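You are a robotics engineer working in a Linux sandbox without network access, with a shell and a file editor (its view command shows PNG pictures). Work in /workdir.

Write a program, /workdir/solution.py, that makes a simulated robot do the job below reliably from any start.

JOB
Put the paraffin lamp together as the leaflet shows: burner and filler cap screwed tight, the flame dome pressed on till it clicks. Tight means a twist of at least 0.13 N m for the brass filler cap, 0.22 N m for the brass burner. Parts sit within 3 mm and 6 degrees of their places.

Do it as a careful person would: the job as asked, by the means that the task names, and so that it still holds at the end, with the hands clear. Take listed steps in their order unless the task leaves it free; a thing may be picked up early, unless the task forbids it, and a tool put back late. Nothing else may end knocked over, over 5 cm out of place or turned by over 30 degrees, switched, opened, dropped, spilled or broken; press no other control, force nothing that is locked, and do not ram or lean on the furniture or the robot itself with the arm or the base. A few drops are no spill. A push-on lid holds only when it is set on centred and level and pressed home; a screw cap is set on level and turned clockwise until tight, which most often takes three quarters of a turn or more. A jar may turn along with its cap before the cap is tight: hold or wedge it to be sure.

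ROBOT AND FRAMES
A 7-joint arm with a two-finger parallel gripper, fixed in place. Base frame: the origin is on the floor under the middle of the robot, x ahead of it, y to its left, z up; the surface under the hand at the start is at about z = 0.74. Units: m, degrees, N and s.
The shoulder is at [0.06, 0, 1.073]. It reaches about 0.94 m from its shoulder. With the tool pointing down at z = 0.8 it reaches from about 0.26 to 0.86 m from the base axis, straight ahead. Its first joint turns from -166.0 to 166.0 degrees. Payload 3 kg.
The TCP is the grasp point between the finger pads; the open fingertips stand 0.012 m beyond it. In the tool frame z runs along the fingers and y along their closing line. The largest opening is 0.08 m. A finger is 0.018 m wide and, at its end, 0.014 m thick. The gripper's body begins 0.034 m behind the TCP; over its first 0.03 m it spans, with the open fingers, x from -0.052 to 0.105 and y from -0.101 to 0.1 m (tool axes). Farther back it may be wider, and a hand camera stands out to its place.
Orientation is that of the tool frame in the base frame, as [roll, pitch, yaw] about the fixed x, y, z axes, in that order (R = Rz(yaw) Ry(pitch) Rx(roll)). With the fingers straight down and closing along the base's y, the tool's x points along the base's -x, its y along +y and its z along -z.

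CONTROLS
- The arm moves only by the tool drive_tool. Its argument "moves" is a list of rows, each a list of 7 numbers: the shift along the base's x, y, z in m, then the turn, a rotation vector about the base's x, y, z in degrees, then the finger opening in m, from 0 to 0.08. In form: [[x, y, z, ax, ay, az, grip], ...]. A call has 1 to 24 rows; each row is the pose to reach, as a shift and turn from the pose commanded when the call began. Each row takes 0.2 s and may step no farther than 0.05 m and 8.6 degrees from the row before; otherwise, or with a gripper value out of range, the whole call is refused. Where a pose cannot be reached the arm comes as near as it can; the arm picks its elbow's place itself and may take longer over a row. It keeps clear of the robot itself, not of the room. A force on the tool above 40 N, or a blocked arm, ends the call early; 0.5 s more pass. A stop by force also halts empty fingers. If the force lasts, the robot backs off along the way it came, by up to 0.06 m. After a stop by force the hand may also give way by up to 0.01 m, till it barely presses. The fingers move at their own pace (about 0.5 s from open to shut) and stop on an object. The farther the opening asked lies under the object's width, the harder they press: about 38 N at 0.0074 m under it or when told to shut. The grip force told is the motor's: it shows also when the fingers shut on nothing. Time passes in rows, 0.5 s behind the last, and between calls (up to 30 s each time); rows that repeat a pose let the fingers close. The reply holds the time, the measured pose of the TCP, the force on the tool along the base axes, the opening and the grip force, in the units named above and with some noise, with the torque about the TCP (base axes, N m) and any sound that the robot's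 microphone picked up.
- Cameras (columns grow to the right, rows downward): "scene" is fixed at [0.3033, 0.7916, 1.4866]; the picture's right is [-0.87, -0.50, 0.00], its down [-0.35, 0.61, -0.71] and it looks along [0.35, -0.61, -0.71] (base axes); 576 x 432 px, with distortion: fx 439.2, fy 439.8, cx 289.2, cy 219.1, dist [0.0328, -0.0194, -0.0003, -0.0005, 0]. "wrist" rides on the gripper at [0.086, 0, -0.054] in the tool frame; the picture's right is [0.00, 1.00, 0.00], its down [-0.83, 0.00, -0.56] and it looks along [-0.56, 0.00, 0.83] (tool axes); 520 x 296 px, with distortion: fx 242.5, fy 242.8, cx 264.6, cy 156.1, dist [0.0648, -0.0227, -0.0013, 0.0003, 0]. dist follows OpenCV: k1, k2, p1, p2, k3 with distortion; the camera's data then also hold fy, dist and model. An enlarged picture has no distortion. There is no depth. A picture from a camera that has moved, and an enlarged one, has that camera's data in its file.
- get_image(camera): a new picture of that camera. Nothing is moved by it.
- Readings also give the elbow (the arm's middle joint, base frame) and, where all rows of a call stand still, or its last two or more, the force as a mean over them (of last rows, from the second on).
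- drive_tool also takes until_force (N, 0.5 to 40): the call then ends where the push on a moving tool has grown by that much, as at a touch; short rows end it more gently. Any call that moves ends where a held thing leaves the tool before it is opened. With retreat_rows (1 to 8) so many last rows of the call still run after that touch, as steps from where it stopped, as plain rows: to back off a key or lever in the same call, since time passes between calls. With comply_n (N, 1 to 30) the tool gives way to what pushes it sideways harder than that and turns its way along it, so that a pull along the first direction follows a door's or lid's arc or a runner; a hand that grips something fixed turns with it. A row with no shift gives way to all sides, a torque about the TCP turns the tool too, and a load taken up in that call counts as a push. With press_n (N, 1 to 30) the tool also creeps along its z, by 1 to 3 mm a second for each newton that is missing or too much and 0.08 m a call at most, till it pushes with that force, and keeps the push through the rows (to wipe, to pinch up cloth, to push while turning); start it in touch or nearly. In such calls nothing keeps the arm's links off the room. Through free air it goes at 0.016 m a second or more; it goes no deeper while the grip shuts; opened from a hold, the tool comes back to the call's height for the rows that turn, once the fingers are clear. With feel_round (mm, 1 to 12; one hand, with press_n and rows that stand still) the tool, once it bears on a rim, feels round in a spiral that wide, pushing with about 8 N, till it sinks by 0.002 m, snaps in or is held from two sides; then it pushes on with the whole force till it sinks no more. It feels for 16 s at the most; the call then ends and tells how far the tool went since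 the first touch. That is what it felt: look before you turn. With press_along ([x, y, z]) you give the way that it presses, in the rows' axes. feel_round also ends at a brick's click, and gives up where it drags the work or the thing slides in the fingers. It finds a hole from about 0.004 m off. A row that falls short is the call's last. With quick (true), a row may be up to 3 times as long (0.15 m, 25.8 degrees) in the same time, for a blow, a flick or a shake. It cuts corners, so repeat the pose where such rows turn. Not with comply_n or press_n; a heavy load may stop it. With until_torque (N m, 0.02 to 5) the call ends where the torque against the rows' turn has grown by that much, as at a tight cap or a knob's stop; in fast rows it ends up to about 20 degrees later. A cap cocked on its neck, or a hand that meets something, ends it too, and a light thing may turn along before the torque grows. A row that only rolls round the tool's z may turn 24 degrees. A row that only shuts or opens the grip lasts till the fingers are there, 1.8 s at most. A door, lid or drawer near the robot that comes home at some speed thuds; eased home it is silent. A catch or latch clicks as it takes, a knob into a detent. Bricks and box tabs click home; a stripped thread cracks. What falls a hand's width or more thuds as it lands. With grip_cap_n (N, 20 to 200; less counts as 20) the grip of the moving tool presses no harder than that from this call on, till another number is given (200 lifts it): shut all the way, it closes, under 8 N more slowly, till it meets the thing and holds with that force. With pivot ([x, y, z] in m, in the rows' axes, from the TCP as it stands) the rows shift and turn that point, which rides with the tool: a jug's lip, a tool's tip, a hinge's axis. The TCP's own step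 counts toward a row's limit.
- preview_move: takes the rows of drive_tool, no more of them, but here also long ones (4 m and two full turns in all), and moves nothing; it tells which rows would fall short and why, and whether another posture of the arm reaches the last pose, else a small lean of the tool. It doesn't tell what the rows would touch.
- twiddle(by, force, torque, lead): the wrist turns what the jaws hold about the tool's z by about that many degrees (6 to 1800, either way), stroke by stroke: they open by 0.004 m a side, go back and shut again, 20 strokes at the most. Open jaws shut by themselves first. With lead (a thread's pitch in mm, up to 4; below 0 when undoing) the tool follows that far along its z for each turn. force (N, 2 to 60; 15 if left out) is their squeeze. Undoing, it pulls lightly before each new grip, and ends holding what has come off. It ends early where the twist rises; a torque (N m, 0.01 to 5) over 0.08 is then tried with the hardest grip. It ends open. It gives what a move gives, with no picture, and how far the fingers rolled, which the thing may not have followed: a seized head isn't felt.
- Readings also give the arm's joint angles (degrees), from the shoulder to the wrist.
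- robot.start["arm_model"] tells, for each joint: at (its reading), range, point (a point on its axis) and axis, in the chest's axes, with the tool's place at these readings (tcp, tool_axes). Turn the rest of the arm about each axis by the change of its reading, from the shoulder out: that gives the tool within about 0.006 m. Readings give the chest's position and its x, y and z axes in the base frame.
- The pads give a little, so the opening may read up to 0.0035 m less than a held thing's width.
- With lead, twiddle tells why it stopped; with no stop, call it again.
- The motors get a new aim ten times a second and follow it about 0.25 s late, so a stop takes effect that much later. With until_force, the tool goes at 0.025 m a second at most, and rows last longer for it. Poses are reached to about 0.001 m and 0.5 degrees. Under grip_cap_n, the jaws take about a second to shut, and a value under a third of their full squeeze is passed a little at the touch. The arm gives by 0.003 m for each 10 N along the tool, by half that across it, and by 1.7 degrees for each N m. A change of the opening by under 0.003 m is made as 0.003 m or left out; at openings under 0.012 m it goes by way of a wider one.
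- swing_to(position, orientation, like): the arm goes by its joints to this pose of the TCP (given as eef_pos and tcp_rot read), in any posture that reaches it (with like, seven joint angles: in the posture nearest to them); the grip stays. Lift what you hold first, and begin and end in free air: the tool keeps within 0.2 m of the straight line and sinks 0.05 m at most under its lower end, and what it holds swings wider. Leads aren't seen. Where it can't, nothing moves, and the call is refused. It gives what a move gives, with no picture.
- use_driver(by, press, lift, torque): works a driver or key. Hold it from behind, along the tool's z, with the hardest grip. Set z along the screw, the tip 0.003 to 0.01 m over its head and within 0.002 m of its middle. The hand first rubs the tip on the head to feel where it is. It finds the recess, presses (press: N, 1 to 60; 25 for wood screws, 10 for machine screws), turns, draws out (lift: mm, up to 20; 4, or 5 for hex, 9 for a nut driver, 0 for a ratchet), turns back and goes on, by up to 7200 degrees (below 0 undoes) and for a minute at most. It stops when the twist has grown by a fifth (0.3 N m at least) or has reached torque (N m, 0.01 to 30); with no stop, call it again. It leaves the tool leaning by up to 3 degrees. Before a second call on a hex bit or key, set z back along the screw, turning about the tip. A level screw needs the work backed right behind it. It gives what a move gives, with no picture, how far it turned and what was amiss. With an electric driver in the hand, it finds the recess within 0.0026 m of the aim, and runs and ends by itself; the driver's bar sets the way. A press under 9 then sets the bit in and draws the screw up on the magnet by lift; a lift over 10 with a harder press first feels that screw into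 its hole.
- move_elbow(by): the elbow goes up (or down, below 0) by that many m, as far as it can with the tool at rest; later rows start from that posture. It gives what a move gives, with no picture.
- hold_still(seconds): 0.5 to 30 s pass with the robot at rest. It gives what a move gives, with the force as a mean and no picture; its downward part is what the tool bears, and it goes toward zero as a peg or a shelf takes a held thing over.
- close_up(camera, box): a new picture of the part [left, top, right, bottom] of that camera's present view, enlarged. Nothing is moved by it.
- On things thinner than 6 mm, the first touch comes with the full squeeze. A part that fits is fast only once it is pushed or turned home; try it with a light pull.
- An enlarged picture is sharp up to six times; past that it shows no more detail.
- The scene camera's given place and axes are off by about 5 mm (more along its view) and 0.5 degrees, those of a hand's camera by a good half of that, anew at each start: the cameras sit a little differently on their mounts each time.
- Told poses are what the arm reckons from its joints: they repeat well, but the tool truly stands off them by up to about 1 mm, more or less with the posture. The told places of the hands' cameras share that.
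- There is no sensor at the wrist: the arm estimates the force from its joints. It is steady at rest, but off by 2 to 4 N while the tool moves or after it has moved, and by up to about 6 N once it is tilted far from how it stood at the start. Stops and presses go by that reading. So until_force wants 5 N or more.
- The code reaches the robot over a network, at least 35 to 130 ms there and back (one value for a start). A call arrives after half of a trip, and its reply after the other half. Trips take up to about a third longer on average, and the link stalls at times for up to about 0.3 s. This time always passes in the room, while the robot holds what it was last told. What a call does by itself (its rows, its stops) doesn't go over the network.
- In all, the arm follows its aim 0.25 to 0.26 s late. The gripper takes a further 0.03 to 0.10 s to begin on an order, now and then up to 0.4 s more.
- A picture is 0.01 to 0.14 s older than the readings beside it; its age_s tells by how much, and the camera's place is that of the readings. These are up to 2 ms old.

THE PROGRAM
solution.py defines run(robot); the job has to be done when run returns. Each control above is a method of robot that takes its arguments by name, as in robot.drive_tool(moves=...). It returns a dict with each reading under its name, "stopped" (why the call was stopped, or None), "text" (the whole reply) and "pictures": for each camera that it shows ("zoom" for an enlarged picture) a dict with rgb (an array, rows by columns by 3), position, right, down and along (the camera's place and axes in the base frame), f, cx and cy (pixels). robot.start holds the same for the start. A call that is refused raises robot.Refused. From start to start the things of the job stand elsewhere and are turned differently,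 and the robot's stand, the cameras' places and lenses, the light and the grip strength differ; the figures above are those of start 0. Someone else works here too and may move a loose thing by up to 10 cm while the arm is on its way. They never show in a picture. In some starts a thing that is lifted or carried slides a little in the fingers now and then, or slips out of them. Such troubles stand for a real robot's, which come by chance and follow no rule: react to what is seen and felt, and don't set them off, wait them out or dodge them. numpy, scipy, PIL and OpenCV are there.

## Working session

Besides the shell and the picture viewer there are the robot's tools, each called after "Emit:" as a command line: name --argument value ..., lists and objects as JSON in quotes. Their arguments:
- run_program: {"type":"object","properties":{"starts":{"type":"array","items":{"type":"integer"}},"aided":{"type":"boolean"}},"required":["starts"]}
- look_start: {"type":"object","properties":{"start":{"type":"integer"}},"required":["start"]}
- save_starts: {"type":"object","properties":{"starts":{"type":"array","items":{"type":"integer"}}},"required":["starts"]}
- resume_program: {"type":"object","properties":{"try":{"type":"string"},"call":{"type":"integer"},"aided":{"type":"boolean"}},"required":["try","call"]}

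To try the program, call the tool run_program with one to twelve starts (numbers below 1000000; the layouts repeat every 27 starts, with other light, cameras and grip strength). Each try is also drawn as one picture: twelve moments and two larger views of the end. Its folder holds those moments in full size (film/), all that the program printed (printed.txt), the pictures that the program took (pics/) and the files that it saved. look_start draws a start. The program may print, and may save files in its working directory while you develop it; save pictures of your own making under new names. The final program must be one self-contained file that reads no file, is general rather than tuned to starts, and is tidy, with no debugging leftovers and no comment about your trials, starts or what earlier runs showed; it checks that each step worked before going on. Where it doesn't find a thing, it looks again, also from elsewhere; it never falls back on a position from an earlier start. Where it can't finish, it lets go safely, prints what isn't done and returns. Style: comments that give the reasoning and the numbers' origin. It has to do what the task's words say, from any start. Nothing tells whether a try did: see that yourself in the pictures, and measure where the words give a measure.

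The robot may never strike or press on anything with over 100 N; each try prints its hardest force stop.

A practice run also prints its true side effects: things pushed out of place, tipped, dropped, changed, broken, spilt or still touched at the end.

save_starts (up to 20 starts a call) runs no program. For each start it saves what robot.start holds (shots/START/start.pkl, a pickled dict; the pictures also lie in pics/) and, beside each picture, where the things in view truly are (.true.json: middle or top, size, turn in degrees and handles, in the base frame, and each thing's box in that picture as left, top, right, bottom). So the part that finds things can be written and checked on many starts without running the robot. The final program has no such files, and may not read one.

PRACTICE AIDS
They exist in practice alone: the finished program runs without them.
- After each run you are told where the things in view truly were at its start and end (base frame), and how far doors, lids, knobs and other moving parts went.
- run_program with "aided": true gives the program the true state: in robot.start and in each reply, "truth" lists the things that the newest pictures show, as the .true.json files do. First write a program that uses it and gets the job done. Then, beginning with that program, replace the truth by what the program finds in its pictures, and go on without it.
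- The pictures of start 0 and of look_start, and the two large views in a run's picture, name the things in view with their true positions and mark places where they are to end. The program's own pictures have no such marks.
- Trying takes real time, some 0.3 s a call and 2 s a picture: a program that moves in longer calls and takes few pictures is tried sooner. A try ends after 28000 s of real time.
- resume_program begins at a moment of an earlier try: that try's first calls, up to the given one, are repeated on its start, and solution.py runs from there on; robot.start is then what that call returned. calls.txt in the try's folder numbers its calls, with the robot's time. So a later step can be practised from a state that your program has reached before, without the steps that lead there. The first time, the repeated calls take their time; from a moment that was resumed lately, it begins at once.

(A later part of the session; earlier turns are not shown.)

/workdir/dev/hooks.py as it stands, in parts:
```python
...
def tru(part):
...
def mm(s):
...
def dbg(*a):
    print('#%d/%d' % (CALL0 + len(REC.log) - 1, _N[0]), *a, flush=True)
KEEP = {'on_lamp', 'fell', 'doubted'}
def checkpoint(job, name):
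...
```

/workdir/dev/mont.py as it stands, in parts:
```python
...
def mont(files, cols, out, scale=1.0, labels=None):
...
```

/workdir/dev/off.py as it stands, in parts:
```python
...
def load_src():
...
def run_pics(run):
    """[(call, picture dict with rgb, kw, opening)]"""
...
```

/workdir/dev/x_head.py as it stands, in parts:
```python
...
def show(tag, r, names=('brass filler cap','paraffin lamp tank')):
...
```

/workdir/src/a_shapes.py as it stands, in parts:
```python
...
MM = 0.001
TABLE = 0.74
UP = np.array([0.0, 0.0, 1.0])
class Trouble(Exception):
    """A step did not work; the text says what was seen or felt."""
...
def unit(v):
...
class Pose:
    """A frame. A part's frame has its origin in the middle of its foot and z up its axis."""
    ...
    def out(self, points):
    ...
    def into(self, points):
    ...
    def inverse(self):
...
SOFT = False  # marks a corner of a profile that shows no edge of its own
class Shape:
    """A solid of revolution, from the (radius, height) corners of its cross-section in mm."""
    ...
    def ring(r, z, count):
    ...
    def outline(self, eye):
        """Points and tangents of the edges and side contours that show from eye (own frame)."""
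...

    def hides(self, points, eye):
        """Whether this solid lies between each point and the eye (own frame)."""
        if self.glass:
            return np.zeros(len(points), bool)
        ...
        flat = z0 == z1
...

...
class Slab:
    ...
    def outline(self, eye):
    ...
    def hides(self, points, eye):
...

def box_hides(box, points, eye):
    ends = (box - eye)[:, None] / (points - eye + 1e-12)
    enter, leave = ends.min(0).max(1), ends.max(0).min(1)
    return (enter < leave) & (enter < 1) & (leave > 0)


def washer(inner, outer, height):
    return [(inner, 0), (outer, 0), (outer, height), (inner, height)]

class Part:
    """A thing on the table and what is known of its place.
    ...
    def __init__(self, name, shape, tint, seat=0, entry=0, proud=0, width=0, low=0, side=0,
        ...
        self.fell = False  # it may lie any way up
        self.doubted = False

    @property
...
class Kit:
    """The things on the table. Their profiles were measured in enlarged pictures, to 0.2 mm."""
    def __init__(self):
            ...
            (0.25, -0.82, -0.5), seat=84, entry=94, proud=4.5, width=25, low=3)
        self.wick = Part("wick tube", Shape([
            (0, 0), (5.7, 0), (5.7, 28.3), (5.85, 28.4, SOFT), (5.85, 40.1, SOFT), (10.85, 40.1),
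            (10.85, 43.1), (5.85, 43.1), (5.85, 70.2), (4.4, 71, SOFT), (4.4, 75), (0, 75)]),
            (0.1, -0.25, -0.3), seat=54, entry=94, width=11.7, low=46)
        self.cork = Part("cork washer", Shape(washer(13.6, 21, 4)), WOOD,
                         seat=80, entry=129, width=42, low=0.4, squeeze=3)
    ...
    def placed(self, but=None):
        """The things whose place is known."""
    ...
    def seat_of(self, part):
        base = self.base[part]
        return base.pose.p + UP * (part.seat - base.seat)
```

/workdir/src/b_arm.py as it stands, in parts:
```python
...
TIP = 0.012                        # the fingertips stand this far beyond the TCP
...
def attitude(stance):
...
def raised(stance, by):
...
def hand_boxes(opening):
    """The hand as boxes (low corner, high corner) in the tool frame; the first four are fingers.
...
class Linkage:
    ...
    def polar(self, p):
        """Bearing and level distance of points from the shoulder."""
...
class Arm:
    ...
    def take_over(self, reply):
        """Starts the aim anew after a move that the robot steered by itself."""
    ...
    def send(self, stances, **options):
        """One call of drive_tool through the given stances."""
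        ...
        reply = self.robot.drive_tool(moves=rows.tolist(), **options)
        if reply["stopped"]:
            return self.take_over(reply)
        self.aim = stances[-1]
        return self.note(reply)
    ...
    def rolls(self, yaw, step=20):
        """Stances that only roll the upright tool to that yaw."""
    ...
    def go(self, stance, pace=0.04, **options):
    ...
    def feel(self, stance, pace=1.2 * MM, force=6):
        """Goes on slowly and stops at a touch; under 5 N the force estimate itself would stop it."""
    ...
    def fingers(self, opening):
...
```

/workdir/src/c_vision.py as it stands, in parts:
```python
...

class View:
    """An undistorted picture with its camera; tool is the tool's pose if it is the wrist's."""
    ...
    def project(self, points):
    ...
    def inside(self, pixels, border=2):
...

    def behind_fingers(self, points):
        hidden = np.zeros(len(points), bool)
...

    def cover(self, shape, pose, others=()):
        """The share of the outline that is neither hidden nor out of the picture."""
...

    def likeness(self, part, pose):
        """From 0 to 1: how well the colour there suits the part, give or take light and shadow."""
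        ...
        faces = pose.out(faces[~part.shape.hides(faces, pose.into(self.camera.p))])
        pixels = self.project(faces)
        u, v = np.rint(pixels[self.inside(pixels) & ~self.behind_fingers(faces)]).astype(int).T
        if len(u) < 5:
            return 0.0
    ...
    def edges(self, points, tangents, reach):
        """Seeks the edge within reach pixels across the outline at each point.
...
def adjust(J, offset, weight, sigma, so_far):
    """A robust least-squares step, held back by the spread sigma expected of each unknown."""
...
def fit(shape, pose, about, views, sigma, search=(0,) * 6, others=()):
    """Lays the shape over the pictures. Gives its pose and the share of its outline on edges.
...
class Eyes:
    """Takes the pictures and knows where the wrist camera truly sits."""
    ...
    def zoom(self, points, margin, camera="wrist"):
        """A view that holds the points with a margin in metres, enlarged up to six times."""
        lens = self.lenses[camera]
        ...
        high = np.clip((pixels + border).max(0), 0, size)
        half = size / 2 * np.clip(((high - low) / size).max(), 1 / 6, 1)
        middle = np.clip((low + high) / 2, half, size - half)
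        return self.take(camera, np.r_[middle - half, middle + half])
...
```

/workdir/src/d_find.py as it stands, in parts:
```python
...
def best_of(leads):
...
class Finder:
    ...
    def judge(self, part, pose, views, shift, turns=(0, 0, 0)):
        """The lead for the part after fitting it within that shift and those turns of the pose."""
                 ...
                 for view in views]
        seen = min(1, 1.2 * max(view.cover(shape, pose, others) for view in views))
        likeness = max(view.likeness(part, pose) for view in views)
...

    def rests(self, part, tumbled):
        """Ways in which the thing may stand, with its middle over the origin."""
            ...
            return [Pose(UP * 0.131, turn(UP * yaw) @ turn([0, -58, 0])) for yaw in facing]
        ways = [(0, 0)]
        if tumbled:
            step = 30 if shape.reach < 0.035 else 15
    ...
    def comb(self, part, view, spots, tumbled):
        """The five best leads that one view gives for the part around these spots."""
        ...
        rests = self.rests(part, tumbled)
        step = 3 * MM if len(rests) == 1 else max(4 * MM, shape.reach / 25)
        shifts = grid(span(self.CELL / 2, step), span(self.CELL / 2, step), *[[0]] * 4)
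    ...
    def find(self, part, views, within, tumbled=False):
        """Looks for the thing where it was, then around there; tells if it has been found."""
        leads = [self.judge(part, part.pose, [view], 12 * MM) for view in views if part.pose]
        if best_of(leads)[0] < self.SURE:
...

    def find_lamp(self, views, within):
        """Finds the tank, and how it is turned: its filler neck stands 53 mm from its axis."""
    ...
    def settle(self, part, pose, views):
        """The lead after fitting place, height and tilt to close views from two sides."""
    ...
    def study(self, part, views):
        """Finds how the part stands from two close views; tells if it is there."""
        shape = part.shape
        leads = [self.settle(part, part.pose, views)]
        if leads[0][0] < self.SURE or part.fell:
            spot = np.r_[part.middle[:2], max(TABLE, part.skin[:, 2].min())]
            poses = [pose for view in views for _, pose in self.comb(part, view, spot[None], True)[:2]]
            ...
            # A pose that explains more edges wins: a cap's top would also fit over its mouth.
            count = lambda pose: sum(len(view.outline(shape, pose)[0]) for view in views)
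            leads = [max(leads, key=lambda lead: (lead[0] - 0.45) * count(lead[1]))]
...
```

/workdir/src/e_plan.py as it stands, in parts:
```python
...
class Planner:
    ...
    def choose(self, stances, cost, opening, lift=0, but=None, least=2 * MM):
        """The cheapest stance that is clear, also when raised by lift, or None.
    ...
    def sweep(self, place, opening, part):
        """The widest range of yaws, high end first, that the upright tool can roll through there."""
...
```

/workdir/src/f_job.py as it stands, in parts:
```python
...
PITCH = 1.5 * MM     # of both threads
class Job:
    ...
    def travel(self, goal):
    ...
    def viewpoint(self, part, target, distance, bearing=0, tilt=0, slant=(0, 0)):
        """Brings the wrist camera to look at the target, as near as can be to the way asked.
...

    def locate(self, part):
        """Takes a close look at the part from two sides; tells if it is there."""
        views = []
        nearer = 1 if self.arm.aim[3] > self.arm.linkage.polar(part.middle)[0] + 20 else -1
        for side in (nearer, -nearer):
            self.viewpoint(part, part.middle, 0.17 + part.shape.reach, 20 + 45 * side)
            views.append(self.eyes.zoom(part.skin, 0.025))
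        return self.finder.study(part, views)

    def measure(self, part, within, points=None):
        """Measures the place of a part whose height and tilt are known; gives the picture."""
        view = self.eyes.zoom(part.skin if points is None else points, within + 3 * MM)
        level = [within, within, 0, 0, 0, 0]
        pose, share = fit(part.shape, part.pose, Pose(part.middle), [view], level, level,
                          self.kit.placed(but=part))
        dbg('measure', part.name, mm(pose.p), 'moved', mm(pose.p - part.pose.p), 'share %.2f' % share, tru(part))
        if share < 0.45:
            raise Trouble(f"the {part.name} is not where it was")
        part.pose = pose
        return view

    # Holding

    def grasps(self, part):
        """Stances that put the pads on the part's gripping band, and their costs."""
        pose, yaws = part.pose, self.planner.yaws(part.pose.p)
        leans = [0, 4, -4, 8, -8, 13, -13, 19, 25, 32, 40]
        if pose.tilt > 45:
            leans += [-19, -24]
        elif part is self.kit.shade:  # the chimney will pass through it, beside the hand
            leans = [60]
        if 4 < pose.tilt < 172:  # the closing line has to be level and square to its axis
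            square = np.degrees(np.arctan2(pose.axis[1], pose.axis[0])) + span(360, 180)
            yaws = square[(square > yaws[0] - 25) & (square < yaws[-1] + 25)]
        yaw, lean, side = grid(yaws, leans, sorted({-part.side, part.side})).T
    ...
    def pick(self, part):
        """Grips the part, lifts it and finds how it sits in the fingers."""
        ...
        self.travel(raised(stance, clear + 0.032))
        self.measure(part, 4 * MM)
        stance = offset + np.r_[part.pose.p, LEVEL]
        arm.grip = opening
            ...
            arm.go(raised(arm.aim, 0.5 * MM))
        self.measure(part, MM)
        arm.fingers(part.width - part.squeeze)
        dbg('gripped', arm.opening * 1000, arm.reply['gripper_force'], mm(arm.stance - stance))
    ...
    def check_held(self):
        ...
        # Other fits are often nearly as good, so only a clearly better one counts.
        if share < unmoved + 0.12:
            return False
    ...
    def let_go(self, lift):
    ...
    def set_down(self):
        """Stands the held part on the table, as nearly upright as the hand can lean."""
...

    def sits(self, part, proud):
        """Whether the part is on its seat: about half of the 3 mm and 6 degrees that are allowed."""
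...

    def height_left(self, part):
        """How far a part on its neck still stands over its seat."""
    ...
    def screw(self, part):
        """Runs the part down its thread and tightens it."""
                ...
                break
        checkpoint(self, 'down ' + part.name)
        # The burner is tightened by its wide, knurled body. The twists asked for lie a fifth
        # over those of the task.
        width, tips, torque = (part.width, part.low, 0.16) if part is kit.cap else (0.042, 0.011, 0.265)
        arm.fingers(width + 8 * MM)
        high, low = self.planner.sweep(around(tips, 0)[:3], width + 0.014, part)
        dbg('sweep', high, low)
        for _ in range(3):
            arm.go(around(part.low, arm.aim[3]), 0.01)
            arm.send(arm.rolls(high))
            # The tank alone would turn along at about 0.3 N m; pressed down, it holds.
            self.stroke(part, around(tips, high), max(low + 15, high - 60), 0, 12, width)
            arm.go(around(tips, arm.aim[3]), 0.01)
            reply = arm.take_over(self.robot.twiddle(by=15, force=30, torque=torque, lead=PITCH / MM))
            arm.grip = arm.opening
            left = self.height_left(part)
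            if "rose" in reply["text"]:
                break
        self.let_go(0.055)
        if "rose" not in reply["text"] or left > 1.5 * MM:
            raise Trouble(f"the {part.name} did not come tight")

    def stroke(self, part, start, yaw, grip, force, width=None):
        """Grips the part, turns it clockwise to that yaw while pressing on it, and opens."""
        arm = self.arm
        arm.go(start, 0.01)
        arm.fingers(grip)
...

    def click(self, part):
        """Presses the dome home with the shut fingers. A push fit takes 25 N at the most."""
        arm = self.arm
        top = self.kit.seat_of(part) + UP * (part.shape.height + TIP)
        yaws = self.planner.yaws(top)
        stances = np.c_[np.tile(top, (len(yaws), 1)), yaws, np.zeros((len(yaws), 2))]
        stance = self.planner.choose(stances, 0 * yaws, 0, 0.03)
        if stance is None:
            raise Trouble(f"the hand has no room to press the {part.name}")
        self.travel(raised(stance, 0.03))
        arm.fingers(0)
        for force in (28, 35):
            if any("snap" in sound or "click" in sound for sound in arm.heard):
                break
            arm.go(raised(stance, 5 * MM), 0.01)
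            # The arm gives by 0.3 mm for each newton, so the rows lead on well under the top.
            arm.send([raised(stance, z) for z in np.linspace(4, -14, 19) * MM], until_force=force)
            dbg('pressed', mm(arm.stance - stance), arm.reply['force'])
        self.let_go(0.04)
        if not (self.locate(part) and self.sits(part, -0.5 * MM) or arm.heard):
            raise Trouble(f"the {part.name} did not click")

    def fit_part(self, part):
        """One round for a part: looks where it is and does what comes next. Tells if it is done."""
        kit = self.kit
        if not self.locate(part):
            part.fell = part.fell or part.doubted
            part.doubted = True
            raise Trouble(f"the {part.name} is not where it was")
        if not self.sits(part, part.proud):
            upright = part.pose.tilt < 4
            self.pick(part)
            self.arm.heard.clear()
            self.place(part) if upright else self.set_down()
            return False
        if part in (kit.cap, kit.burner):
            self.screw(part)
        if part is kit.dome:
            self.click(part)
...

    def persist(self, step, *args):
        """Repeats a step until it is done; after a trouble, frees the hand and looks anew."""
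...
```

View /workdir/dev/m1.png

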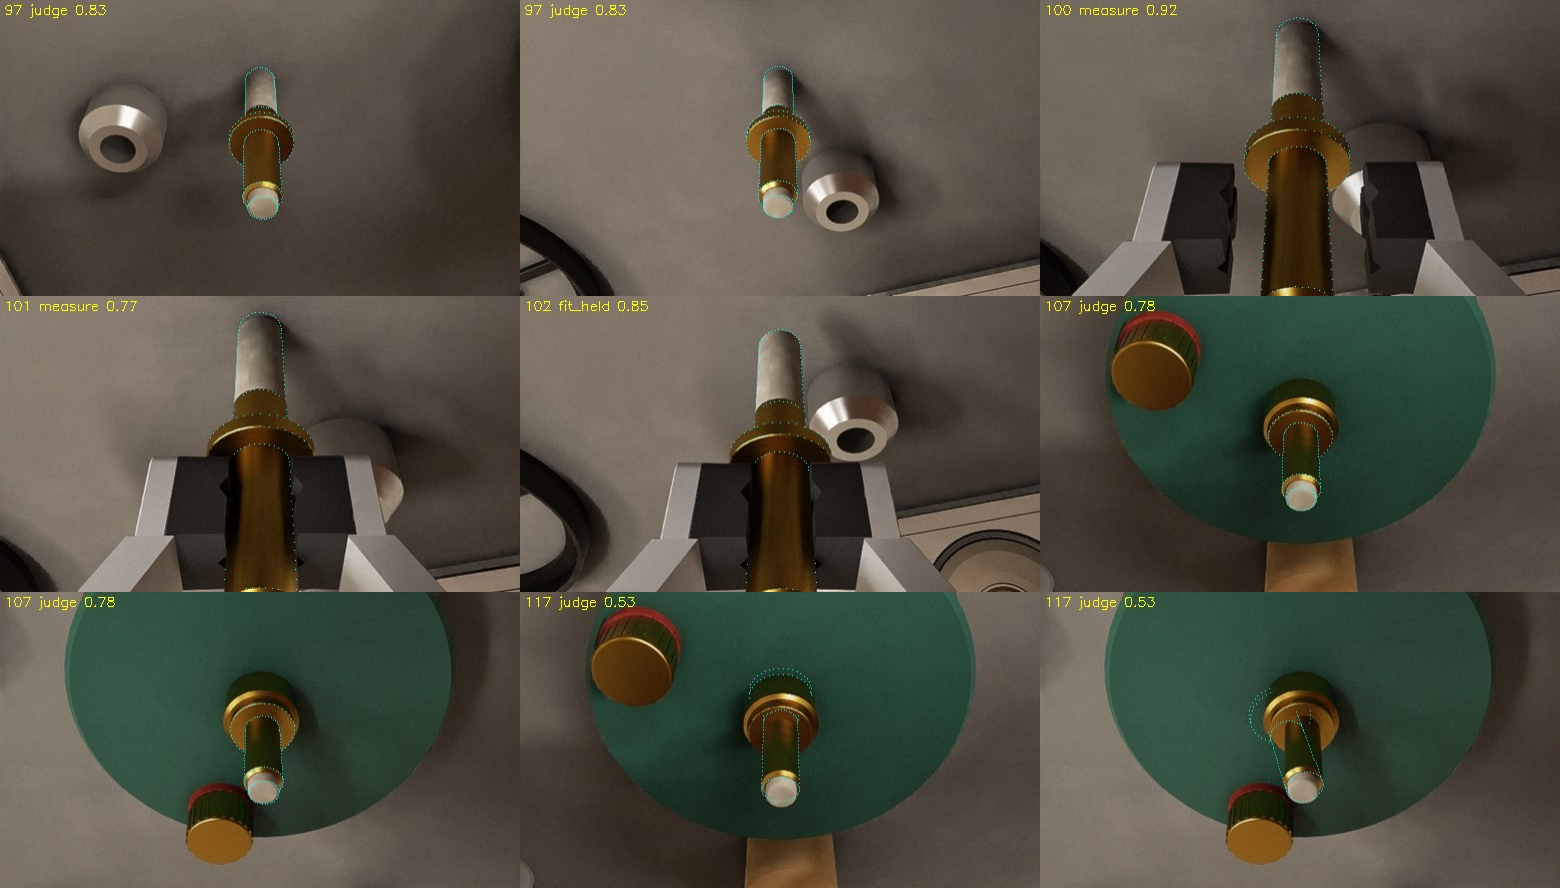

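```bash
cd /workdir && cat dev/off.py dev/sv.py; python - <<'E'
import json,glob
for n in range(20):
    d='runs/0%d_start%d/rec.pkl'%(18 if n<10 else 19,n)
    import pickle
    try: L=pickle.load(open(d,'rb'))
    except Exception as e: print(n,e); continue
    break
print(type(L),len(L))
E
ls shots | head -30; ls shots/0; cat runs/020_start0/pics/002_zoom.json
```

```text
"""offline access to the program's classes and to a run's pictures"""
import glob, pickle, json, os, sys
import numpy as np
from PIL import Image
G={}
def load_src():
    src=''.join(open(f).read() for f in sorted(glob.glob('/workdir/src/*.py')))
    exec(compile(src,'SRC','exec'),G); return G
def run_pics(run):
    """[(call, picture dict with rgb, kw, opening)]"""
    log=pickle.load(open(run+'/rec.pkl','rb'))
    files=sorted(glob.glob(run+'/pics/*_zoom.png'))
    zs=[];op=0.08
    for i,(n,kw,r) in enumerate(log):
        op=r.get('opening',op)
        if n=='close_up': zs.append((i,r['pictures']['zoom'],kw,op))
    assert len(files)==len(zs),(len(files),len(zs))
    for f,z in zip(files,zs): z[1]['rgb']=np.array(Image.open(f).convert('RGB'))
    return log,zs
"""load recorded surveys"""
import sys; sys.path.insert(0,'/workdir/dev')
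from off import *
import cv2
from mont import mont
def survey(n, G):
    d=glob.glob('/workdir/runs/01[89]_start%d'%n)[0]
    views,T=pickle.load(open(d+'/survey.pkl','rb'))
    out=[]
    for tag,p,cam,tool in views:
        p=dict(p); p['rgb']=cv2.imdecode(p['png'],1)
        v=G['View'](p,G['Pose'](*cam),None if tool is None else G['Pose'](*tool)); v.tag=tag
        out.append(v)
    return out,T
NAMES = dict(tank='paraffin lamp tank', red='small red washer', cap='brass filler cap', wick='wick tube', cork='cork washer', burner='brass burner', ring='shade ring', holder='chimney holder', dome='steel flame dome', chimney='glass chimney', shade='lamp shade', block='wick block')
def stitch(tiles,G):
    f=max(t.f for t in tiles)
    lo=np.max([ -t.centre*f/t.f for t in tiles if t.tag[2][0]==0],0)[0], np.max([ -t.centre*f/t.f for t in tiles if t.tag[2][1]==0],0)[1]
    hi=np.min([ (t.size-1-t.centre)*f/t.f for t in tiles if t.tag[2][0]==2],0)[0], np.min([ (t.size-1-t.centre)*f/t.f for t in tiles if t.tag[2][1]==2],0)[1]
    c=-np.array(lo)-1; size=tuple((np.array(hi)-lo-2).astype(int))
    out=0;W=1e-9
    for t in tiles:
        s=f/t.f
        M=np.c_[np.eye(2)*s, c-s*t.centre]
        h,w=t.rgb.shape[:2]
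        wt=np.outer(np.hanning(h),np.hanning(w)).astype(np.float32)
        out=out+cv2.warpAffine(t.rgb*wt[...,None],M,size); W=W+cv2.warpAffine(wt,M,size)
    return dict(rgb=(out/W[...,None]).astype(np.uint8),f=f,cx=c[0],cy=c[1])
def panos(n,G):
    fn='/workdir/dev/pano/%d.pkl'%n
    if not os.path.exists(fn):
        os.makedirs('/workdir/dev/pano',exist_ok=True)
        vs,T=survey(n,G); out=[]
        for k in range(3):
            t=[v for v in vs if v.tag[:2]==('wrist',k) and v.tag[2]!='all']
            out.append((stitch(t,G),(t[4].camera.p,t[4].camera.R),(t[4].tool.p,t[4].tool.R)))
        pickle.dump((out,T),open(fn,'wb'))
    out,T=pickle.load(open(fn,'rb'))
    return [G['View'](p,G['Pose'](*c),G['Pose'](*t)) for p,c,t in out],T
def panos2(n,G):
    fn='/workdir/dev/pano/b%d.pkl'%n
    st=pickle.load(open('/workdir/shots/%d/start.pkl'%n,'rb'))
    grey={k:np.median(p['rgb'],(0,1)) for k,p in st['pictures'].items()}
    if not os.path.exists(fn):
        d=glob.glob('/workdir/runs/01[89]_start%d'%n)[0]
        views,T=pickle.load(open(d+'/survey.pkl','rb')); vs=[]
        for tag,p,cam,tool in views:
            p=dict(p); p['rgb']=cv2.imdecode(p['png'],1)
            v=G['View'](p,G['Pose'](*cam),None,None if tool is None else G['Pose'](*tool)); v.tag=tag; vs.append(v)
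        out=[G['stitch']([v for v in vs if v.tag[:2]==('wrist',k) and v.tag[2]!='all']) for k in range(3)]+[v for v in vs if v.tag[0]=='scene']
        out=[(dict(rgb=v.rgb,f=v.f,cx=v.centre[0],cy=v.centre[1]),(v.camera.p,v.camera.R),None if v.tool is None else (v.tool.p,v.tool.R)) for v in out]
        pickle.dump((out,T),open(fn,'wb'))
    out,T=pickle.load(open(fn,'rb'))
    return [G['View'](p,G['Pose'](*c),grey['wrist' if t else 'scene'],t and G['Pose'](*t)) for p,c,t in out],T,st
def draw(v,parts):
    im=np.ascontiguousarray(v.rgb.copy())
    for p in parts:
        for u in v.project(v.outline(p.shape,p.pose)[0]): cv2.circle(im,(int(round(u[0])),int(round(u[1]))),2,(0,255,255),-1)
    return im
0 [Errno 2] No such file or directory: 'runs/018_start0/rec.pkl'
1 [Errno 2] No such file or directory: 'runs/018_start1/rec.pkl'
2 [Errno 2] No such file or directory: 'runs/018_start2/rec.pkl'
3 [Errno 2] No such file or directory: 'runs/018_start3/rec.pkl'
4 [Errno 2] No such file or directory: 'runs/018_start4/rec.pkl'
5 [Errno 2] No such file or directory: 'runs/018_start5/rec.pkl'
6 [Errno 2] No such file or directory: 'runs/018_start6/rec.pkl'
7 [Errno 2] No such file or directory: 'runs/018_start7/rec.pkl'
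8 [Errno 2] No such file or directory: 'runs/018_start8/rec.pkl'
9 [Errno 2] No such file or directory: 'runs/018_start9/rec.pkl'
10 [Errno 2] No such file or directory: 'runs/019_start10/rec.pkl'
11 [Errno 2] No such file or directory: 'runs/019_start11/rec.pkl'
12 [Errno 2] No such file or directory: 'runs/019_start12/rec.pkl'
13 [Errno 2] No such file or directory: 'runs/019_start13/rec.pkl'
14 [Errno 2] No such file or directory: 'runs/019_start14/rec.pkl'
15 [Errno 2] No such file or directory: 'runs/019_start15/rec.pkl'
16 [Errno 2] No such file or directory: 'runs/019_start16/rec.pkl'
17 [Errno 2] No such file or directory: 'runs/019_start17/rec.pkl'
18 [Errno 2] No such file or directory: 'runs/019_start18/rec.pkl'
19 [Errno 2] No such file or directory: 'runs/019_start19/rec.pkl'
0
1
10
11
12
13
14
15
16
17
18
19
2
3
4
5
6
7
8
9
pics
start.pkl
{"position": [0.3347, 0.2588, 1.2298], "right": [-0.6854, 0.7283, 0.0036], "down": [0.6753, 0.6336, 0.3775], "along": [0.2726, 0.2611, -0.926], "f": 640.5, "cx": 677.8, "cy": 400.7, "age_s": 0.117}Traceback (most recent call last):
  File "<stdin>", line 8, in <module>
NameError: name 'L' is not defined
```

```bash
cd /workdir && cat > dev/prof.py <<'E'
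import sys; sys.path.insert(0,'/workdir/dev')
from off import *
G=load_src(); globals().update(G)
np.set_printoptions(suppress=True,precision=2,linewidth=200)
def views_of(run):
    log,zs=run_pics(run)
    ck=pickle.load(open(run+'/ck_red_washer.pkl','rb'))
    st=ck['start']
    R=Rotation.from_euler('xyz',st['tcp_rot'],degrees=True).as_matrix()
    told=Pose(st['eef_pos'],R).inverse()*Eyes.told(st['pictures']['wrist'])
    mount=Pose(*ck['mount']); grey=np.median(st['pictures']['wrist']['rgb'],(0,1))
    V={}
    for i,p,kw,op in zs:
        if kw['camera']!='wrist': continue
        V[i]=(p,op)
    def get(i):
        p,op=V[i]; tool=Eyes.told(p)*told.inverse()
        return View(p,tool*mount,grey,tool,op)
    return V,get
if __name__=='__main__':
    V,get=views_of('runs/020_start0')
    print([i for i in V if 488<i<530], [i for i in V if 548<i<568],[i for i in V if 608<i<628])
E
python dev/prof.py; python - <<'E'
import json,glob
for n in range(20):
    T=json.load(open(glob.glob('/workdir/shots/%d/pics/*scene.true.json'%n)[0]))
    T=T if isinstance(T,list) else T.get('things',T)
    print(n,[(t['name'],t['foot_top_z'][0],t['tilt']) for t in T if t['foot_top_z'][0]!=0.74 or t['tilt']])
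E
```

```text
[490, 491, 493, 494, 496, 497, 501, 502, 504, 506, 507, 509, 510, 511, 512, 514, 515, 517, 518, 524, 525, 527, 529] [549, 550, 552, 553, 555, 556, 560, 561, 563, 564, 566, 567] [609, 610, 612, 613, 615, 616, 620, 621, 623, 624, 626, 627]
0 [('cork washer', 0.754, 0)]
1 [('cork washer', 0.754, 0)]
2 [('cork washer', 0.754, 0)]
3 [('cork washer', 0.754, 0)]
4 [('cork washer', 0.754, 0)]
5 [('cork washer', 0.754, 0)]
6 [('cork washer', 0.754, 0)]
7 [('small red washer', 0.744, 0), ('cork washer', 0.754, 0)]
8 [('cork washer', 0.754, 0)]
9 [('cork washer', 0.754, 0)]
10 [('cork washer', 0.754, 0)]
11 [('cork washer', 0.754, 0)]
12 [('small red washer', 0.737, 65), ('cork washer', 0.754, 0)]
13 [('cork washer', 0.754, 0)]
14 [('cork washer', 0.754, 0)]
15 [('cork washer', 0.754, 0)]
16 [('cork washer', 0.754, 0)]
17 [('cork washer', 0.754, 0)]
18 [('cork washer', 0.754, 0)]
19 [('cork washer', 0.754, 0)]
```

```bash
cd /workdir && cat > dev/prof2.py <<'E'
from prof import *
from mont import mont
V,get=views_of('runs/020_start0')
kit=Kit(); part=kit.wick
sets=[([491,494,497,502,504],(.7453,.1549)),([550,553,556,561,564],(.3986,.2377)),([610,613,616,621,624],(.4002,.249))]
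ims=[]
for ids,xy in sets:
    vs=[get(i) for i in ids]
    pose=Pose([*xy,0.74])
    pose,sh=fit(part.shape,pose,Pose(pose.out(part.shape.middle)),vs[:4],[2*MM]*3+[0]*3,[2*MM,2*MM,2*MM,0,0,0])
    print(pose.p*1000,sh)
    for r,z in part.shape.circles:
        rows=[]
        for v in vs:
            pts,tan=Shape.ring(r,z,100)
            eye=pose.into(v.camera.p)
            ok=~part.shape.hides(pts+np.c_[unit(pts[:,:2]),0*pts[:,2]]*2e-5,eye)
            pts,tan=pts[ok],tan[ok]; P=pose.out(pts)
            ok=v.inside(v.project(P))&~v.behind_fingers(P)
            if ok.sum()<5: continue
            off,w,pull=v.edges(P[ok],tan[ok],5)
            rad=np.c_[unit(pts[ok][:,:2]),0*off]
            rows.append(np.c_[(pull*rad).sum(1),pull[:,2],off,w])
        rows=np.vstack(rows)
        s=adjust(rows[:,:2],rows[:,2],rows[:,3],np.array([1,1])*MM,np.zeros(2))
        res=rows[:,2]-rows[:,:2]@s
        print('   r %.2f z %.1f  dr %.2f dz %.2f  w %.2f inl %.2f'%(r*1000,z*1000,*(s*1000),rows[:,3].mean(),np.mean(abs(res)<1)))
    for v in (vs[0],vs[3]):
        u=v.project(pose.out(part.shape.skin)); lo=np.maximum(u.min(0)-10,0).astype(int); hi=u.max(0).astype(int)+10
        k=4 if v is vs[0] else 2.5
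        im=cv2.resize(v.rgb[lo[1]:hi[1],lo[0]:hi[0]],None,fx=k,fy=k,interpolation=cv2.INTER_CUBIC)
        im=(255*(im/255.)**0.6).astype(np.uint8)
        for p in (v.project(v.outline(part.shape,pose)[0])-lo+0.5)*k-0.5: cv2.circle(im,(int(round(p[0])),int(round(p[1]))),1,(0,255,255),-1)
        ims.append(im)
mont(ims[:4],4,'dev/m1.png')
E
cd /workdir && PYTHONPATH=dev python dev/prof2.py
```

```text
Traceback (most recent call last):
  File "/workdir/dev/prof2.py", line 1, in <module>
    from prof import *
  File "/workdir/dev/prof.py", line 3, in <module>
    G=load_src(); globals().update(G)
  File "/workdir/dev/off.py", line 8, in load_src
    exec(compile(src,'SRC','exec'),G); return G
    ~~~~^^^^^^^^^^^^^^^^^^^^^^^^^^^^^
  File "SRC", line 11, in <module>
ModuleNotFoundError: No module named 'cv2'
```

```bash
cd /workdir && echo $PYTHONPATH; python dev/prof2.py
```

```text
[745.14 154.77 739.64] 0.7670525888287995
   r 5.70 z 0.0  dr -0.03 dz 0.77  w 0.99 inl 0.48
   r 5.70 z 28.3  dr 0.45 dz 0.50  w 1.00 inl 0.87
   r 10.85 z 40.1  dr 0.00 dz 0.29  w 0.98 inl 0.82
   r 10.85 z 43.1  dr -0.05 dz 0.01  w 1.00 inl 0.87
   r 5.85 z 43.1  dr 0.10 dz 0.38  w 0.97 inl 0.87
   r 5.85 z 70.2  dr 0.08 dz 0.08  w 0.99 inl 0.81
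   r 4.40 z 75.0  dr -0.02 dz -0.36  w 1.00 inl 0.76
[398.42 237.62 739.29] 0.8730891891207014
   r 5.70 z 0.0  dr -0.07 dz 0.45  w 0.99 inl 0.51
   r 5.70 z 28.3  dr 0.07 dz -0.21  w 1.00 inl 0.96
   r 10.85 z 40.1  dr 0.03 dz 0.06  w 1.00 inl 0.80
   r 10.85 z 43.1  dr 0.04 dz 0.02  w 1.00 inl 0.75
   r 5.85 z 43.1  dr 0.03 dz 0.14  w 0.99 inl 0.85
   r 5.85 z 70.2  dr 0.07 dz 0.11  w 1.00 inl 0.90
   r 4.40 z 75.0  dr 0.02 dz -0.15  w 1.00 inl 0.73
[400.08 248.85 739.21] 0.7355974371659012
   r 5.70 z 0.0  dr -0.19 dz 0.39  w 0.98 inl 0.60
   r 5.70 z 28.3  dr 0.10 dz -0.07  w 1.00 inl 1.00
   r 10.85 z 40.1  dr 0.09 dz 0.18  w 1.00 inl 0.76
   r 10.85 z 43.1  dr -0.04 dz 0.04  w 1.00 inl 0.75
   r 5.85 z 43.1  dr 0.06 dz 0.25  w 0.97 inl 0.84
   r 5.85 z 70.2  dr 0.01 dz -0.13  w 1.00 inl 0.71
   r 4.40 z 75.0  dr -0.11 dz -0.08  w 1.00 inl 0.61
```

View /workdir/dev/m1.png

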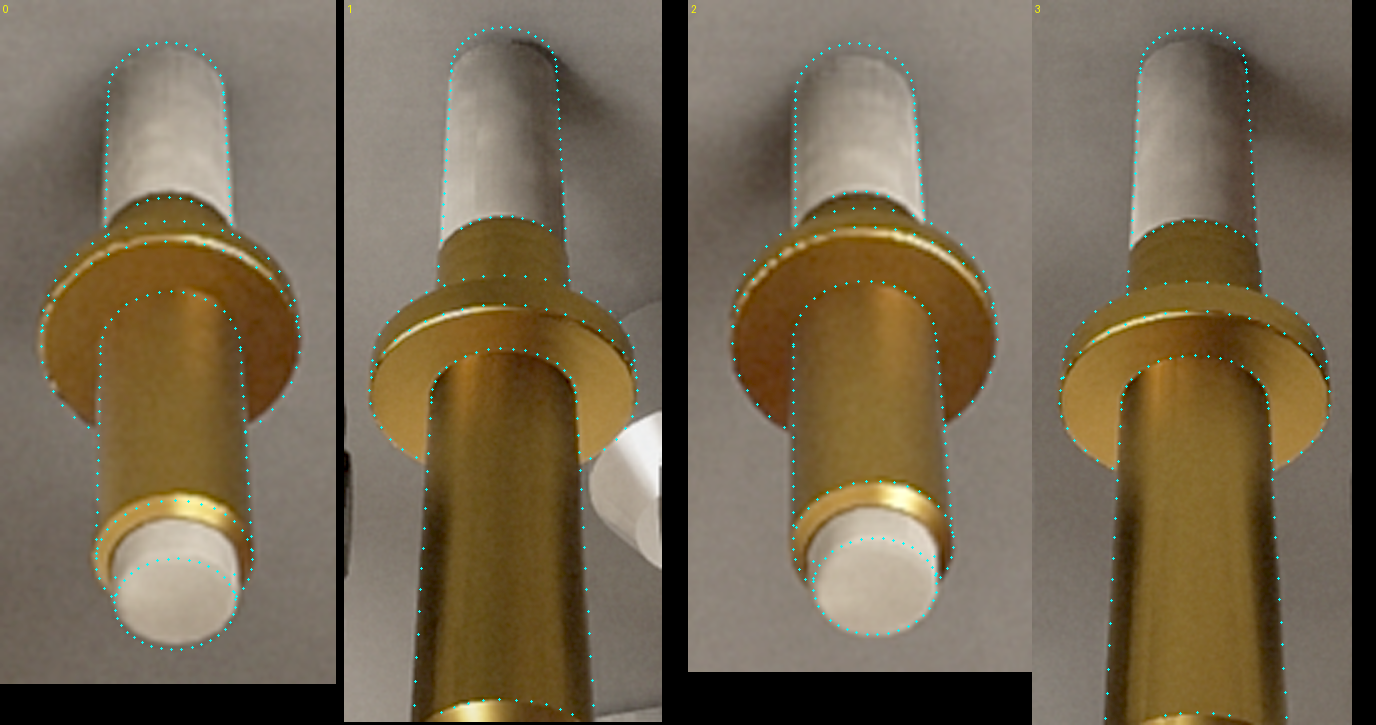

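```bash
cd /workdir && python - <<'E'
import re
s=open('src/a_shapes.py').read()
old=s[s.index('        self.wick = Part("wick tube"'):s.index('        self.cork = Part(')]
new='''        self.wick = Part("wick tube", Shape([
            (0, 0), (4.5, 0, SOFT), (5.7, 1.3), (5.7, 28, SOFT), (5.95, 28.2), (5.95, 40.1, SOFT),
            (10.9, 40.1), (10.9, 43), (5.95, 43), (5.95, 69.9), (4.4, 71.1), (4.4, 74.8), (0, 74.8)]),
            (0.1, -0.25, -0.3), seat=54, entry=94, width=11.9, low=46)
'''
open('src/a_shapes.py','w').write(s.replace(old,new))
E
python dev/prof2.py
```

```text
[745.19 154.77 739.78] 0.7930244046338597
   r 5.70 z 1.3  dr -0.04 dz -0.06  w 0.99 inl 0.54
   r 5.95 z 28.2  dr 0.07 dz 0.24  w 1.00 inl 0.87
   r 10.90 z 40.1  dr -0.01 dz 0.14  w 0.98 inl 0.81
   r 10.90 z 43.0  dr -0.09 dz -0.06  w 1.00 inl 0.86
   r 5.95 z 43.0  dr 0.03 dz 0.32  w 0.97 inl 0.85
   r 5.95 z 69.9  dr -0.01 dz 0.21  w 0.99 inl 0.80
   r 4.40 z 71.1  dr 0.18 dz -0.08  w 1.00 inl 0.95
   r 4.40 z 74.8  dr -0.01 dz -0.37  w 1.00 inl 0.75
[398.45 237.64 739.46] 0.8510759111474322
   r 5.70 z 1.3  dr 0.06 dz 0.55  w 1.00 inl 0.62
   r 5.95 z 28.2  dr -0.09 dz -0.20  w 1.00 inl 0.87
   r 10.90 z 40.1  dr -0.02 dz -0.14  w 1.00 inl 0.80
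   r 10.90 z 43.0  dr -0.01 dz -0.06  w 1.00 inl 0.74
   r 5.95 z 43.0  dr -0.06 dz 0.04  w 0.99 inl 0.86
   r 5.95 z 69.9  dr -0.02 dz 0.22  w 1.00 inl 0.90
   r 4.40 z 71.1  dr 0.18 dz 0.13  w 1.00 inl 0.85
   r 4.40 z 74.8  dr 0.02 dz -0.16  w 1.00 inl 0.71
[400.04 248.88 739.42] 0.708692524716606
   r 5.70 z 1.3  dr 0.10 dz 0.83  w 0.99 inl 0.87
   r 5.95 z 28.2  dr -0.04 dz -0.11  w 1.00 inl 0.95
   r 10.90 z 40.1  dr 0.03 dz -0.07  w 1.00 inl 0.78
   r 10.90 z 43.0  dr -0.09 dz -0.07  w 1.00 inl 0.75
   r 5.95 z 43.0  dr -0.03 dz 0.11  w 0.97 inl 0.83
   r 5.95 z 69.9  dr -0.06 dz -0.02  w 1.00 inl 0.72
   r 4.40 z 71.1  dr 0.36 dz 0.39  w 1.00 inl 0.74
   r 4.40 z 74.8  dr -0.11 dz -0.10  w 1.00 inl 0.63
```

```bash
cd /workdir && python - <<'E'
def sub(f,old,new,n=1):
    s=open(f).read(); assert s.count(old)>=1,(f,old); assert n!=1 or s.count(old)==1,(f,old,s.count(old))
    open(f,'w').write(s.replace(old,new))
def between(f,a,b,new):
    s=open(f).read(); i=s.index(a); j=s.index(b,i); open(f,'w').write(s[:i]+new+s[j:])
A,B,C,D,E,F=['src/'+n for n in ('a_shapes.py','b_arm.py','c_vision.py','d_find.py','e_plan.py','f_job.py')]
sub(A,'(5.7, 1.3)','(5.7, 1.7)')
sub(A,'(4.4, 71.1), (4.4, 74.8), (0, 74.8)','(4.55, 71.2), (4.45, 74.7), (0, 74.7)')
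sub(A,'''    def hides(self, points, eye):
        return box_hides(self.box, points, eye)
''','''    def hides(self, points, eye):
        return np.zeros(len(points), bool)
''')
between(A,'def box_hides','def washer','')
sub(C,'class View:','''def box_hides(box, points, eye):
    ends = (box - eye)[:, None] / (points - eye + 1e-12)
    enter, leave = ends.min(0).max(1), ends.max(0).min(1)
    return (enter < leave) & (enter < 1) & (leave > 0)


class View:''')
sub(A,'''        self.doubted = False
''','''        self.missed = []   # places where a close look did not show it
''')
sub(A,'''        return base.pose.p + UP * (part.seat - base.seat)
''','''        return base.pose.p + UP * (part.seat - base.seat)

    def off_seat(self, part, pose):
        """How far that pose lies beside and over the part's seat; 1 m if it has none yet."""
        if part not in self.base or not self.base[part].on_lamp or self.base[part].pose is None:
            return 1.0, 1.0
        miss = pose.p - self.seat_of(part)
        return np.hypot(miss[0], miss[1]), miss[2]

    def sits(self, part, pose):
        """Whether that pose is on the part's seat, well within the 3 mm and 6 degrees allowed."""
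        beside, over = self.off_seat(part, pose)
        return beside < 2.5 * MM and -2 * MM < over < part.proud + 1.5 * MM and pose.tilt < 3.5
''')
between(C,'    def behind_fingers','    def cover','''    def shows(self, points, others):
        """Which of the points lie in the picture, behind neither a finger nor another thing."""
        shown = self.inside(self.project(points))
        if self.tool is not None:
            for box in hand_boxes(self.opening)[:4] + np.array([[-0.4], [0.4]]) * MM:
                shown &= ~box_hides(box, self.tool.into(points), self.tool.into(self.camera.p))
        sights = unit(points - self.camera.p)
        for other in others:
            aside = np.linalg.norm(np.cross(other.middle - self.camera.p, sights), axis=1)
            if (aside < other.shape.reach).any():
                shown &= ~other.shape.hides(other.pose.into(points), other.pose.into(self.camera.p))
        return shown

    def outline(self, shape, pose, others=()):
        """The points and tangents of the shape's outline that this picture can show."""
        points, tangents = shape.outline(pose.into(self.camera.p))
        points, tangents = pose.out(points), tangents @ pose.R.T
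        shown = self.shows(points, others)
        return points[shown], tangents[shown]

''')
sub(C,'def likeness(self, part, pose):','def likeness(self, part, pose, others=()):')
sub(C,'''        pixels = self.project(faces)
        u, v = np.rint(pixels[self.inside(pixels) & ~self.behind_fingers(faces)]).astype(int).T
''','''        u, v = np.rint(self.project(faces[self.shows(faces, others)])).astype(int).T
''')
sub(C,'''"""A view that holds the points with a margin in metres, enlarged up to six times."""''',
'''"""A view that holds the points with a margin in metres.

        A pixel is kept as large as the 0.2 mm to which the profiles are known.
        """''')
sub(C,'''        half = size / 2 * np.clip(((high - low) / size).max(), 1 / 6, 1)
''','''        least = max(1 / 6, 0.2 * MM * lens["f"] / depth.mean())
        half = size / 2 * np.clip(((high - low) / size).max(), least, 1)
''')
# finder
between(D,'        seen = min(1, 1.2','    def rests','''        score = np.sqrt(share * max(0, *along))
        if not self.kit.sits(part, pose):  # there it is half hidden and mirrors the tank's green
            seen = min(1, 1.2 * max(view.cover(shape, pose, others) for view in views))
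            score *= np.sqrt(seen) * max(view.likeness(part, pose, others) for view in views)
        return score, pose

''')
sub(D,'''        ways = [(0, 0)]
''','''        if part is kit.cork and not tumbled:  # on the table, or on its board
            return [Pose(UP * 0), Pose(UP * 14 * MM)]
        ways = [(0, 0)]
''')
sub(D,'step = 3 * MM if len(rests) == 1 else','step = 3 * MM if len(rests) < 3 else')
between(D,'        leads = [self.judge(part, part.pose, [view], 12 * MM) for view in views if part.pose]','    def find_lamp','''        def best(leads):
            missed = lambda pose: sum(np.linalg.norm(pose.out(part.shape.middle) - place) < 0.02
                                      for place in part.missed)
            return best_of((score * (0.75 if missed(pose) else 1), pose) for score, pose in leads)

        leads = [self.judge(part, part.pose, [view], 12 * MM) for view in views if part.pose]
        if best(leads)[0] < self.SURE:
            spots = self.spots(part, within)
            leads += [lead for view in views for lead in self.comb(part, view, spots, tumbled)]
        score, pose = best(leads)
        dbg('find', part.name, '%.2f' % score, None if pose is None else (mm(pose.p), round(pose.tilt)), tru(part))
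        if score > self.FAIR:
            sunk = max(0, TABLE - pose.out(part.shape.skin)[:, 2].min())
            part.pose = Pose(pose.p + UP * sunk, pose.R)
        return score > self.FAIR

''')
sub(D,'''        leads = [self.settle(part, part.pose, views)]
        if leads[0][0] < self.SURE or part.fell:
''','''        leads = [best_of([self.judge(part, part.pose, views, 1.5 * MM, (5, 5, 0)),
                          self.settle(part, part.pose, views)])]
        if leads[0][0] < self.SURE or part.fell and not self.kit.sits(part, leads[0][1]):
''')
sub(D,'count = lambda pose: sum(len(view.outline(shape, pose)[0]) for view in views)','others = self.kit.placed(but=part)\n            count = lambda pose: sum(len(view.outline(shape, pose, others)[0]) for view in views)')
sub(B,'''        if reply["stopped"]:
            return self.take_over(reply)
''','''        if self.held and "left the tool" in str(reply["stopped"]):
            self.held.fell, self.held = True, None
        if reply["stopped"]:
            return self.take_over(reply)
''')
# job
between(F,'    def locate(self','    # Holding','''    def locate(self, part):
        """Takes a close look at the part from two sides."""
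        views = []
        nearer = 1 if self.arm.aim[3] > self.arm.linkage.polar(part.middle)[0] + 20 else -1
        for side in (nearer, -nearer):
            self.viewpoint(part, part.middle, 0.17 + part.shape.reach, 20 + 45 * side)
            views.append(self.eyes.zoom(part.skin, 0.025))
        if not self.finder.study(part, views):
            part.missed.append(part.middle)
            part.fell = part.fell or len(part.missed) > 1
            raise Trouble(f"the {part.name} is not where it was")

    def measure(self, part, within, points=None, steady=False):
        """Measures the place of a part whose height and tilt are known; gives the picture.

        One slanting picture mixes up height and distance. If the part should have been steady,
        a small change along the line of sight is put down mostly to its height, which the two
        close views give half as well as its place.
        """
        view = self.eyes.zoom(part.skin if points is None else points, within + 3 * MM)
        level = [within, within, 0, 0, 0, 0]
        pose, share = fit(part.shape, part.pose, Pose(part.middle), [view], level, level,
                          self.kit.placed(but=part))
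        change, sight = pose.p - part.pose.p, part.middle - view.camera.p
        if steady and np.linalg.norm(change) < 1.5 * MM:
            weighed = sight * [1, 1, 0.25]
            pose.p -= sight * (weighed @ change) / (weighed @ sight)
        dbg('measure', part.name, mm(pose.p), 'moved', mm(change), 'share %.2f' % share, tru(part))
        if share < 0.45:
            raise Trouble(f"the {part.name} is not where it was")
        part.pose = pose
        return view

''')
sub(F,'self.measure(part, 4 * MM)\n','self.measure(part, 4 * MM, steady=True)\n')
sub(F,'        self.measure(part, MM)\n        arm.fingers','        self.measure(part, MM, steady=True)\n        arm.fingers')
sub(F,'if share < unmoved + 0.12:','if share < unmoved + 0.15:')
between(F,'    def sits(self','    def height_left','''    def hover(self, part, opening):
        """Brings the fingers over a part on its neck; gives the stance at its top once it is home."""
        over = self.kit.seat_of(part) + UP * (part.shape.height + TIP + 0.02)
        yaws = self.planner.yaws(over)
        stances = np.c_[np.tile(over, (len(yaws), 1)), yaws, np.zeros((len(yaws), 2))]
        # If it is askew, one finger is to meet its high side.
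        stance = self.planner.choose(stances, 10 * abs(attitude(stances)[..., 0] @ part.pose.axis), opening)
        if stance is None:
            raise Trouble(f"the hand has no room to press the {part.name}")
        self.arm.fingers(opening)
        self.travel(stance)
        return raised(stance, -0.02)

    def push_down(self, part):
        """A washer that hangs on its neck goes down under the fingertips, one on each side."""
        home = self.hover(part, 2 * part.shape.start[:, 0].min() + 2.5 * MM)
        self.arm.feel(raised(home, MM), 1.5 * MM, 10)
        dbg('pushed', mm(self.arm.stance - home), self.arm.reply['force'], tru(part))
        part.pose = Pose(self.kit.seat_of(part))
        self.let_go(0.055)

''')
between(F,"        checkpoint(self, 'down ' + part.name)",'    def stroke','''        checkpoint(self, 'down ' + part.name)
        # The burner is tightened by its wide, knurled body. The twists asked for lie a fifth
        # over those of the task.
        width, tips, torque = (part.width, part.low, 0.16) if part is kit.cap else (0.042, 0.011, 0.265)
        arm.fingers(width + 8 * MM)
        high, low = self.planner.sweep(around(tips, 0)[:3], width + 0.014, part)
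        dbg('sweep', high, low)
        low = max(low + 7, high - 120)
        # It comes tight within about half a turn from here. The tank alone would turn along at
        # about 0.3 N m; pressed down, it holds until the fingers slip.
        for strokes in (int(200 / (high - low)) + 1, *[int(100 / (high - low)) + 1] * 3):
            for _ in range(strokes):
                arm.go(around(part.low, arm.aim[3]), 0.01)
                arm.send(arm.rolls(high))
                self.stroke(part, around(tips, high), low, 0, 12, width)
            arm.go(around(tips, low), 0.01)
            reply = arm.take_over(self.robot.twiddle(by=7, force=30, torque=torque, lead=PITCH / MM))
            arm.grip = arm.opening
            left = self.height_left(part)
            if "rose" in reply["text"]:
                break
        self.let_go(0.055)
        if left > (1.5 * MM if "rose" in reply["text"] else 0.4 * MM):
            raise Trouble(f"the {part.name} did not come tight")

''')
between(F,'    def click','    def persist','''    def click(self, part):
        """Presses the dome home with the shut fingers. A push fit takes 25 N at the most."""
        arm = self.arm
        clicked = lambda: any("snap" in sound or "click" in sound for sound in arm.heard)
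        home = self.hover(part, 0)
        for force in (28, 35):
            if not clicked():
                arm.go(raised(home, 5 * MM), 0.01)
                # The arm gives by 0.3 mm for each newton, so the rows lead on well under the top.
                arm.send([raised(home, z) for z in np.linspace(4, -14, 19) * MM], until_force=force)
                dbg('pressed', mm(arm.stance - home), arm.reply['force'])
        self.let_go(0.04)
        self.locate(part)
        if not self.kit.sits(part, part.pose) or self.kit.off_seat(part, part.pose)[1] > MM and not clicked():
            raise Trouble(f"the {part.name} did not click")

    def fit_part(self, part):
        """One round for a part: looks where it is and does what comes next. Tells if it is done."""
        kit = self.kit
        self.locate(part)
        beside, over = kit.off_seat(part, part.pose)
        if part in (kit.red, kit.cork) and beside < 4 * MM and over < 0.016 and not kit.sits(part, part.pose):
            self.push_down(part)
            self.locate(part)
        if not kit.sits(part, part.pose):
            upright = part.pose.tilt < 4
            self.pick(part)
            self.arm.heard.clear()
            self.place(part) if upright else self.set_down()
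            return False
        if part in (kit.cap, kit.burner):
            self.screw(part)
        if part is kit.dome:
            self.click(part)
        part.pose, part.on_lamp = Pose(np.r_[part.pose.p[:2], kit.seat_of(part)[2]]), True
        return True

''')
sub('dev/hooks.py',"KEEP = {'on_lamp', 'fell', 'doubted'}","KEEP = {'on_lamp', 'fell', 'missed'}")
E
cat > dev/build.sh <<'E'
#!/bin/bash
cd /workdir && cat src/*.py dev/hooks.py > solution.py && python -c "import ast;ast.parse(open('solution.py').read())" && echo built
E
chmod +x dev/build.sh; dev/build.sh; cat > dev/ed.py <<'E'
def sub(f,old,new):
    s=open(f).read(); assert s.count(old)==1,(f,old,s.count(old))
    open(f,'w').write(s.replace(old,new))
def between(f,a,b,new):
    s=open(f).read(); assert s.count(a)==1,(a,s.count(a)); i=s.index(a); j=s.index(b,i); open(f,'w').write(s[:i]+new+s[j:])
A,B,C,D,E,F=['/workdir/src/'+n for n in ('a_shapes.py','b_arm.py','c_vision.py','d_find.py','e_plan.py','f_job.py')]
H='/workdir/dev/hooks.py'
E
```

```text
built
```

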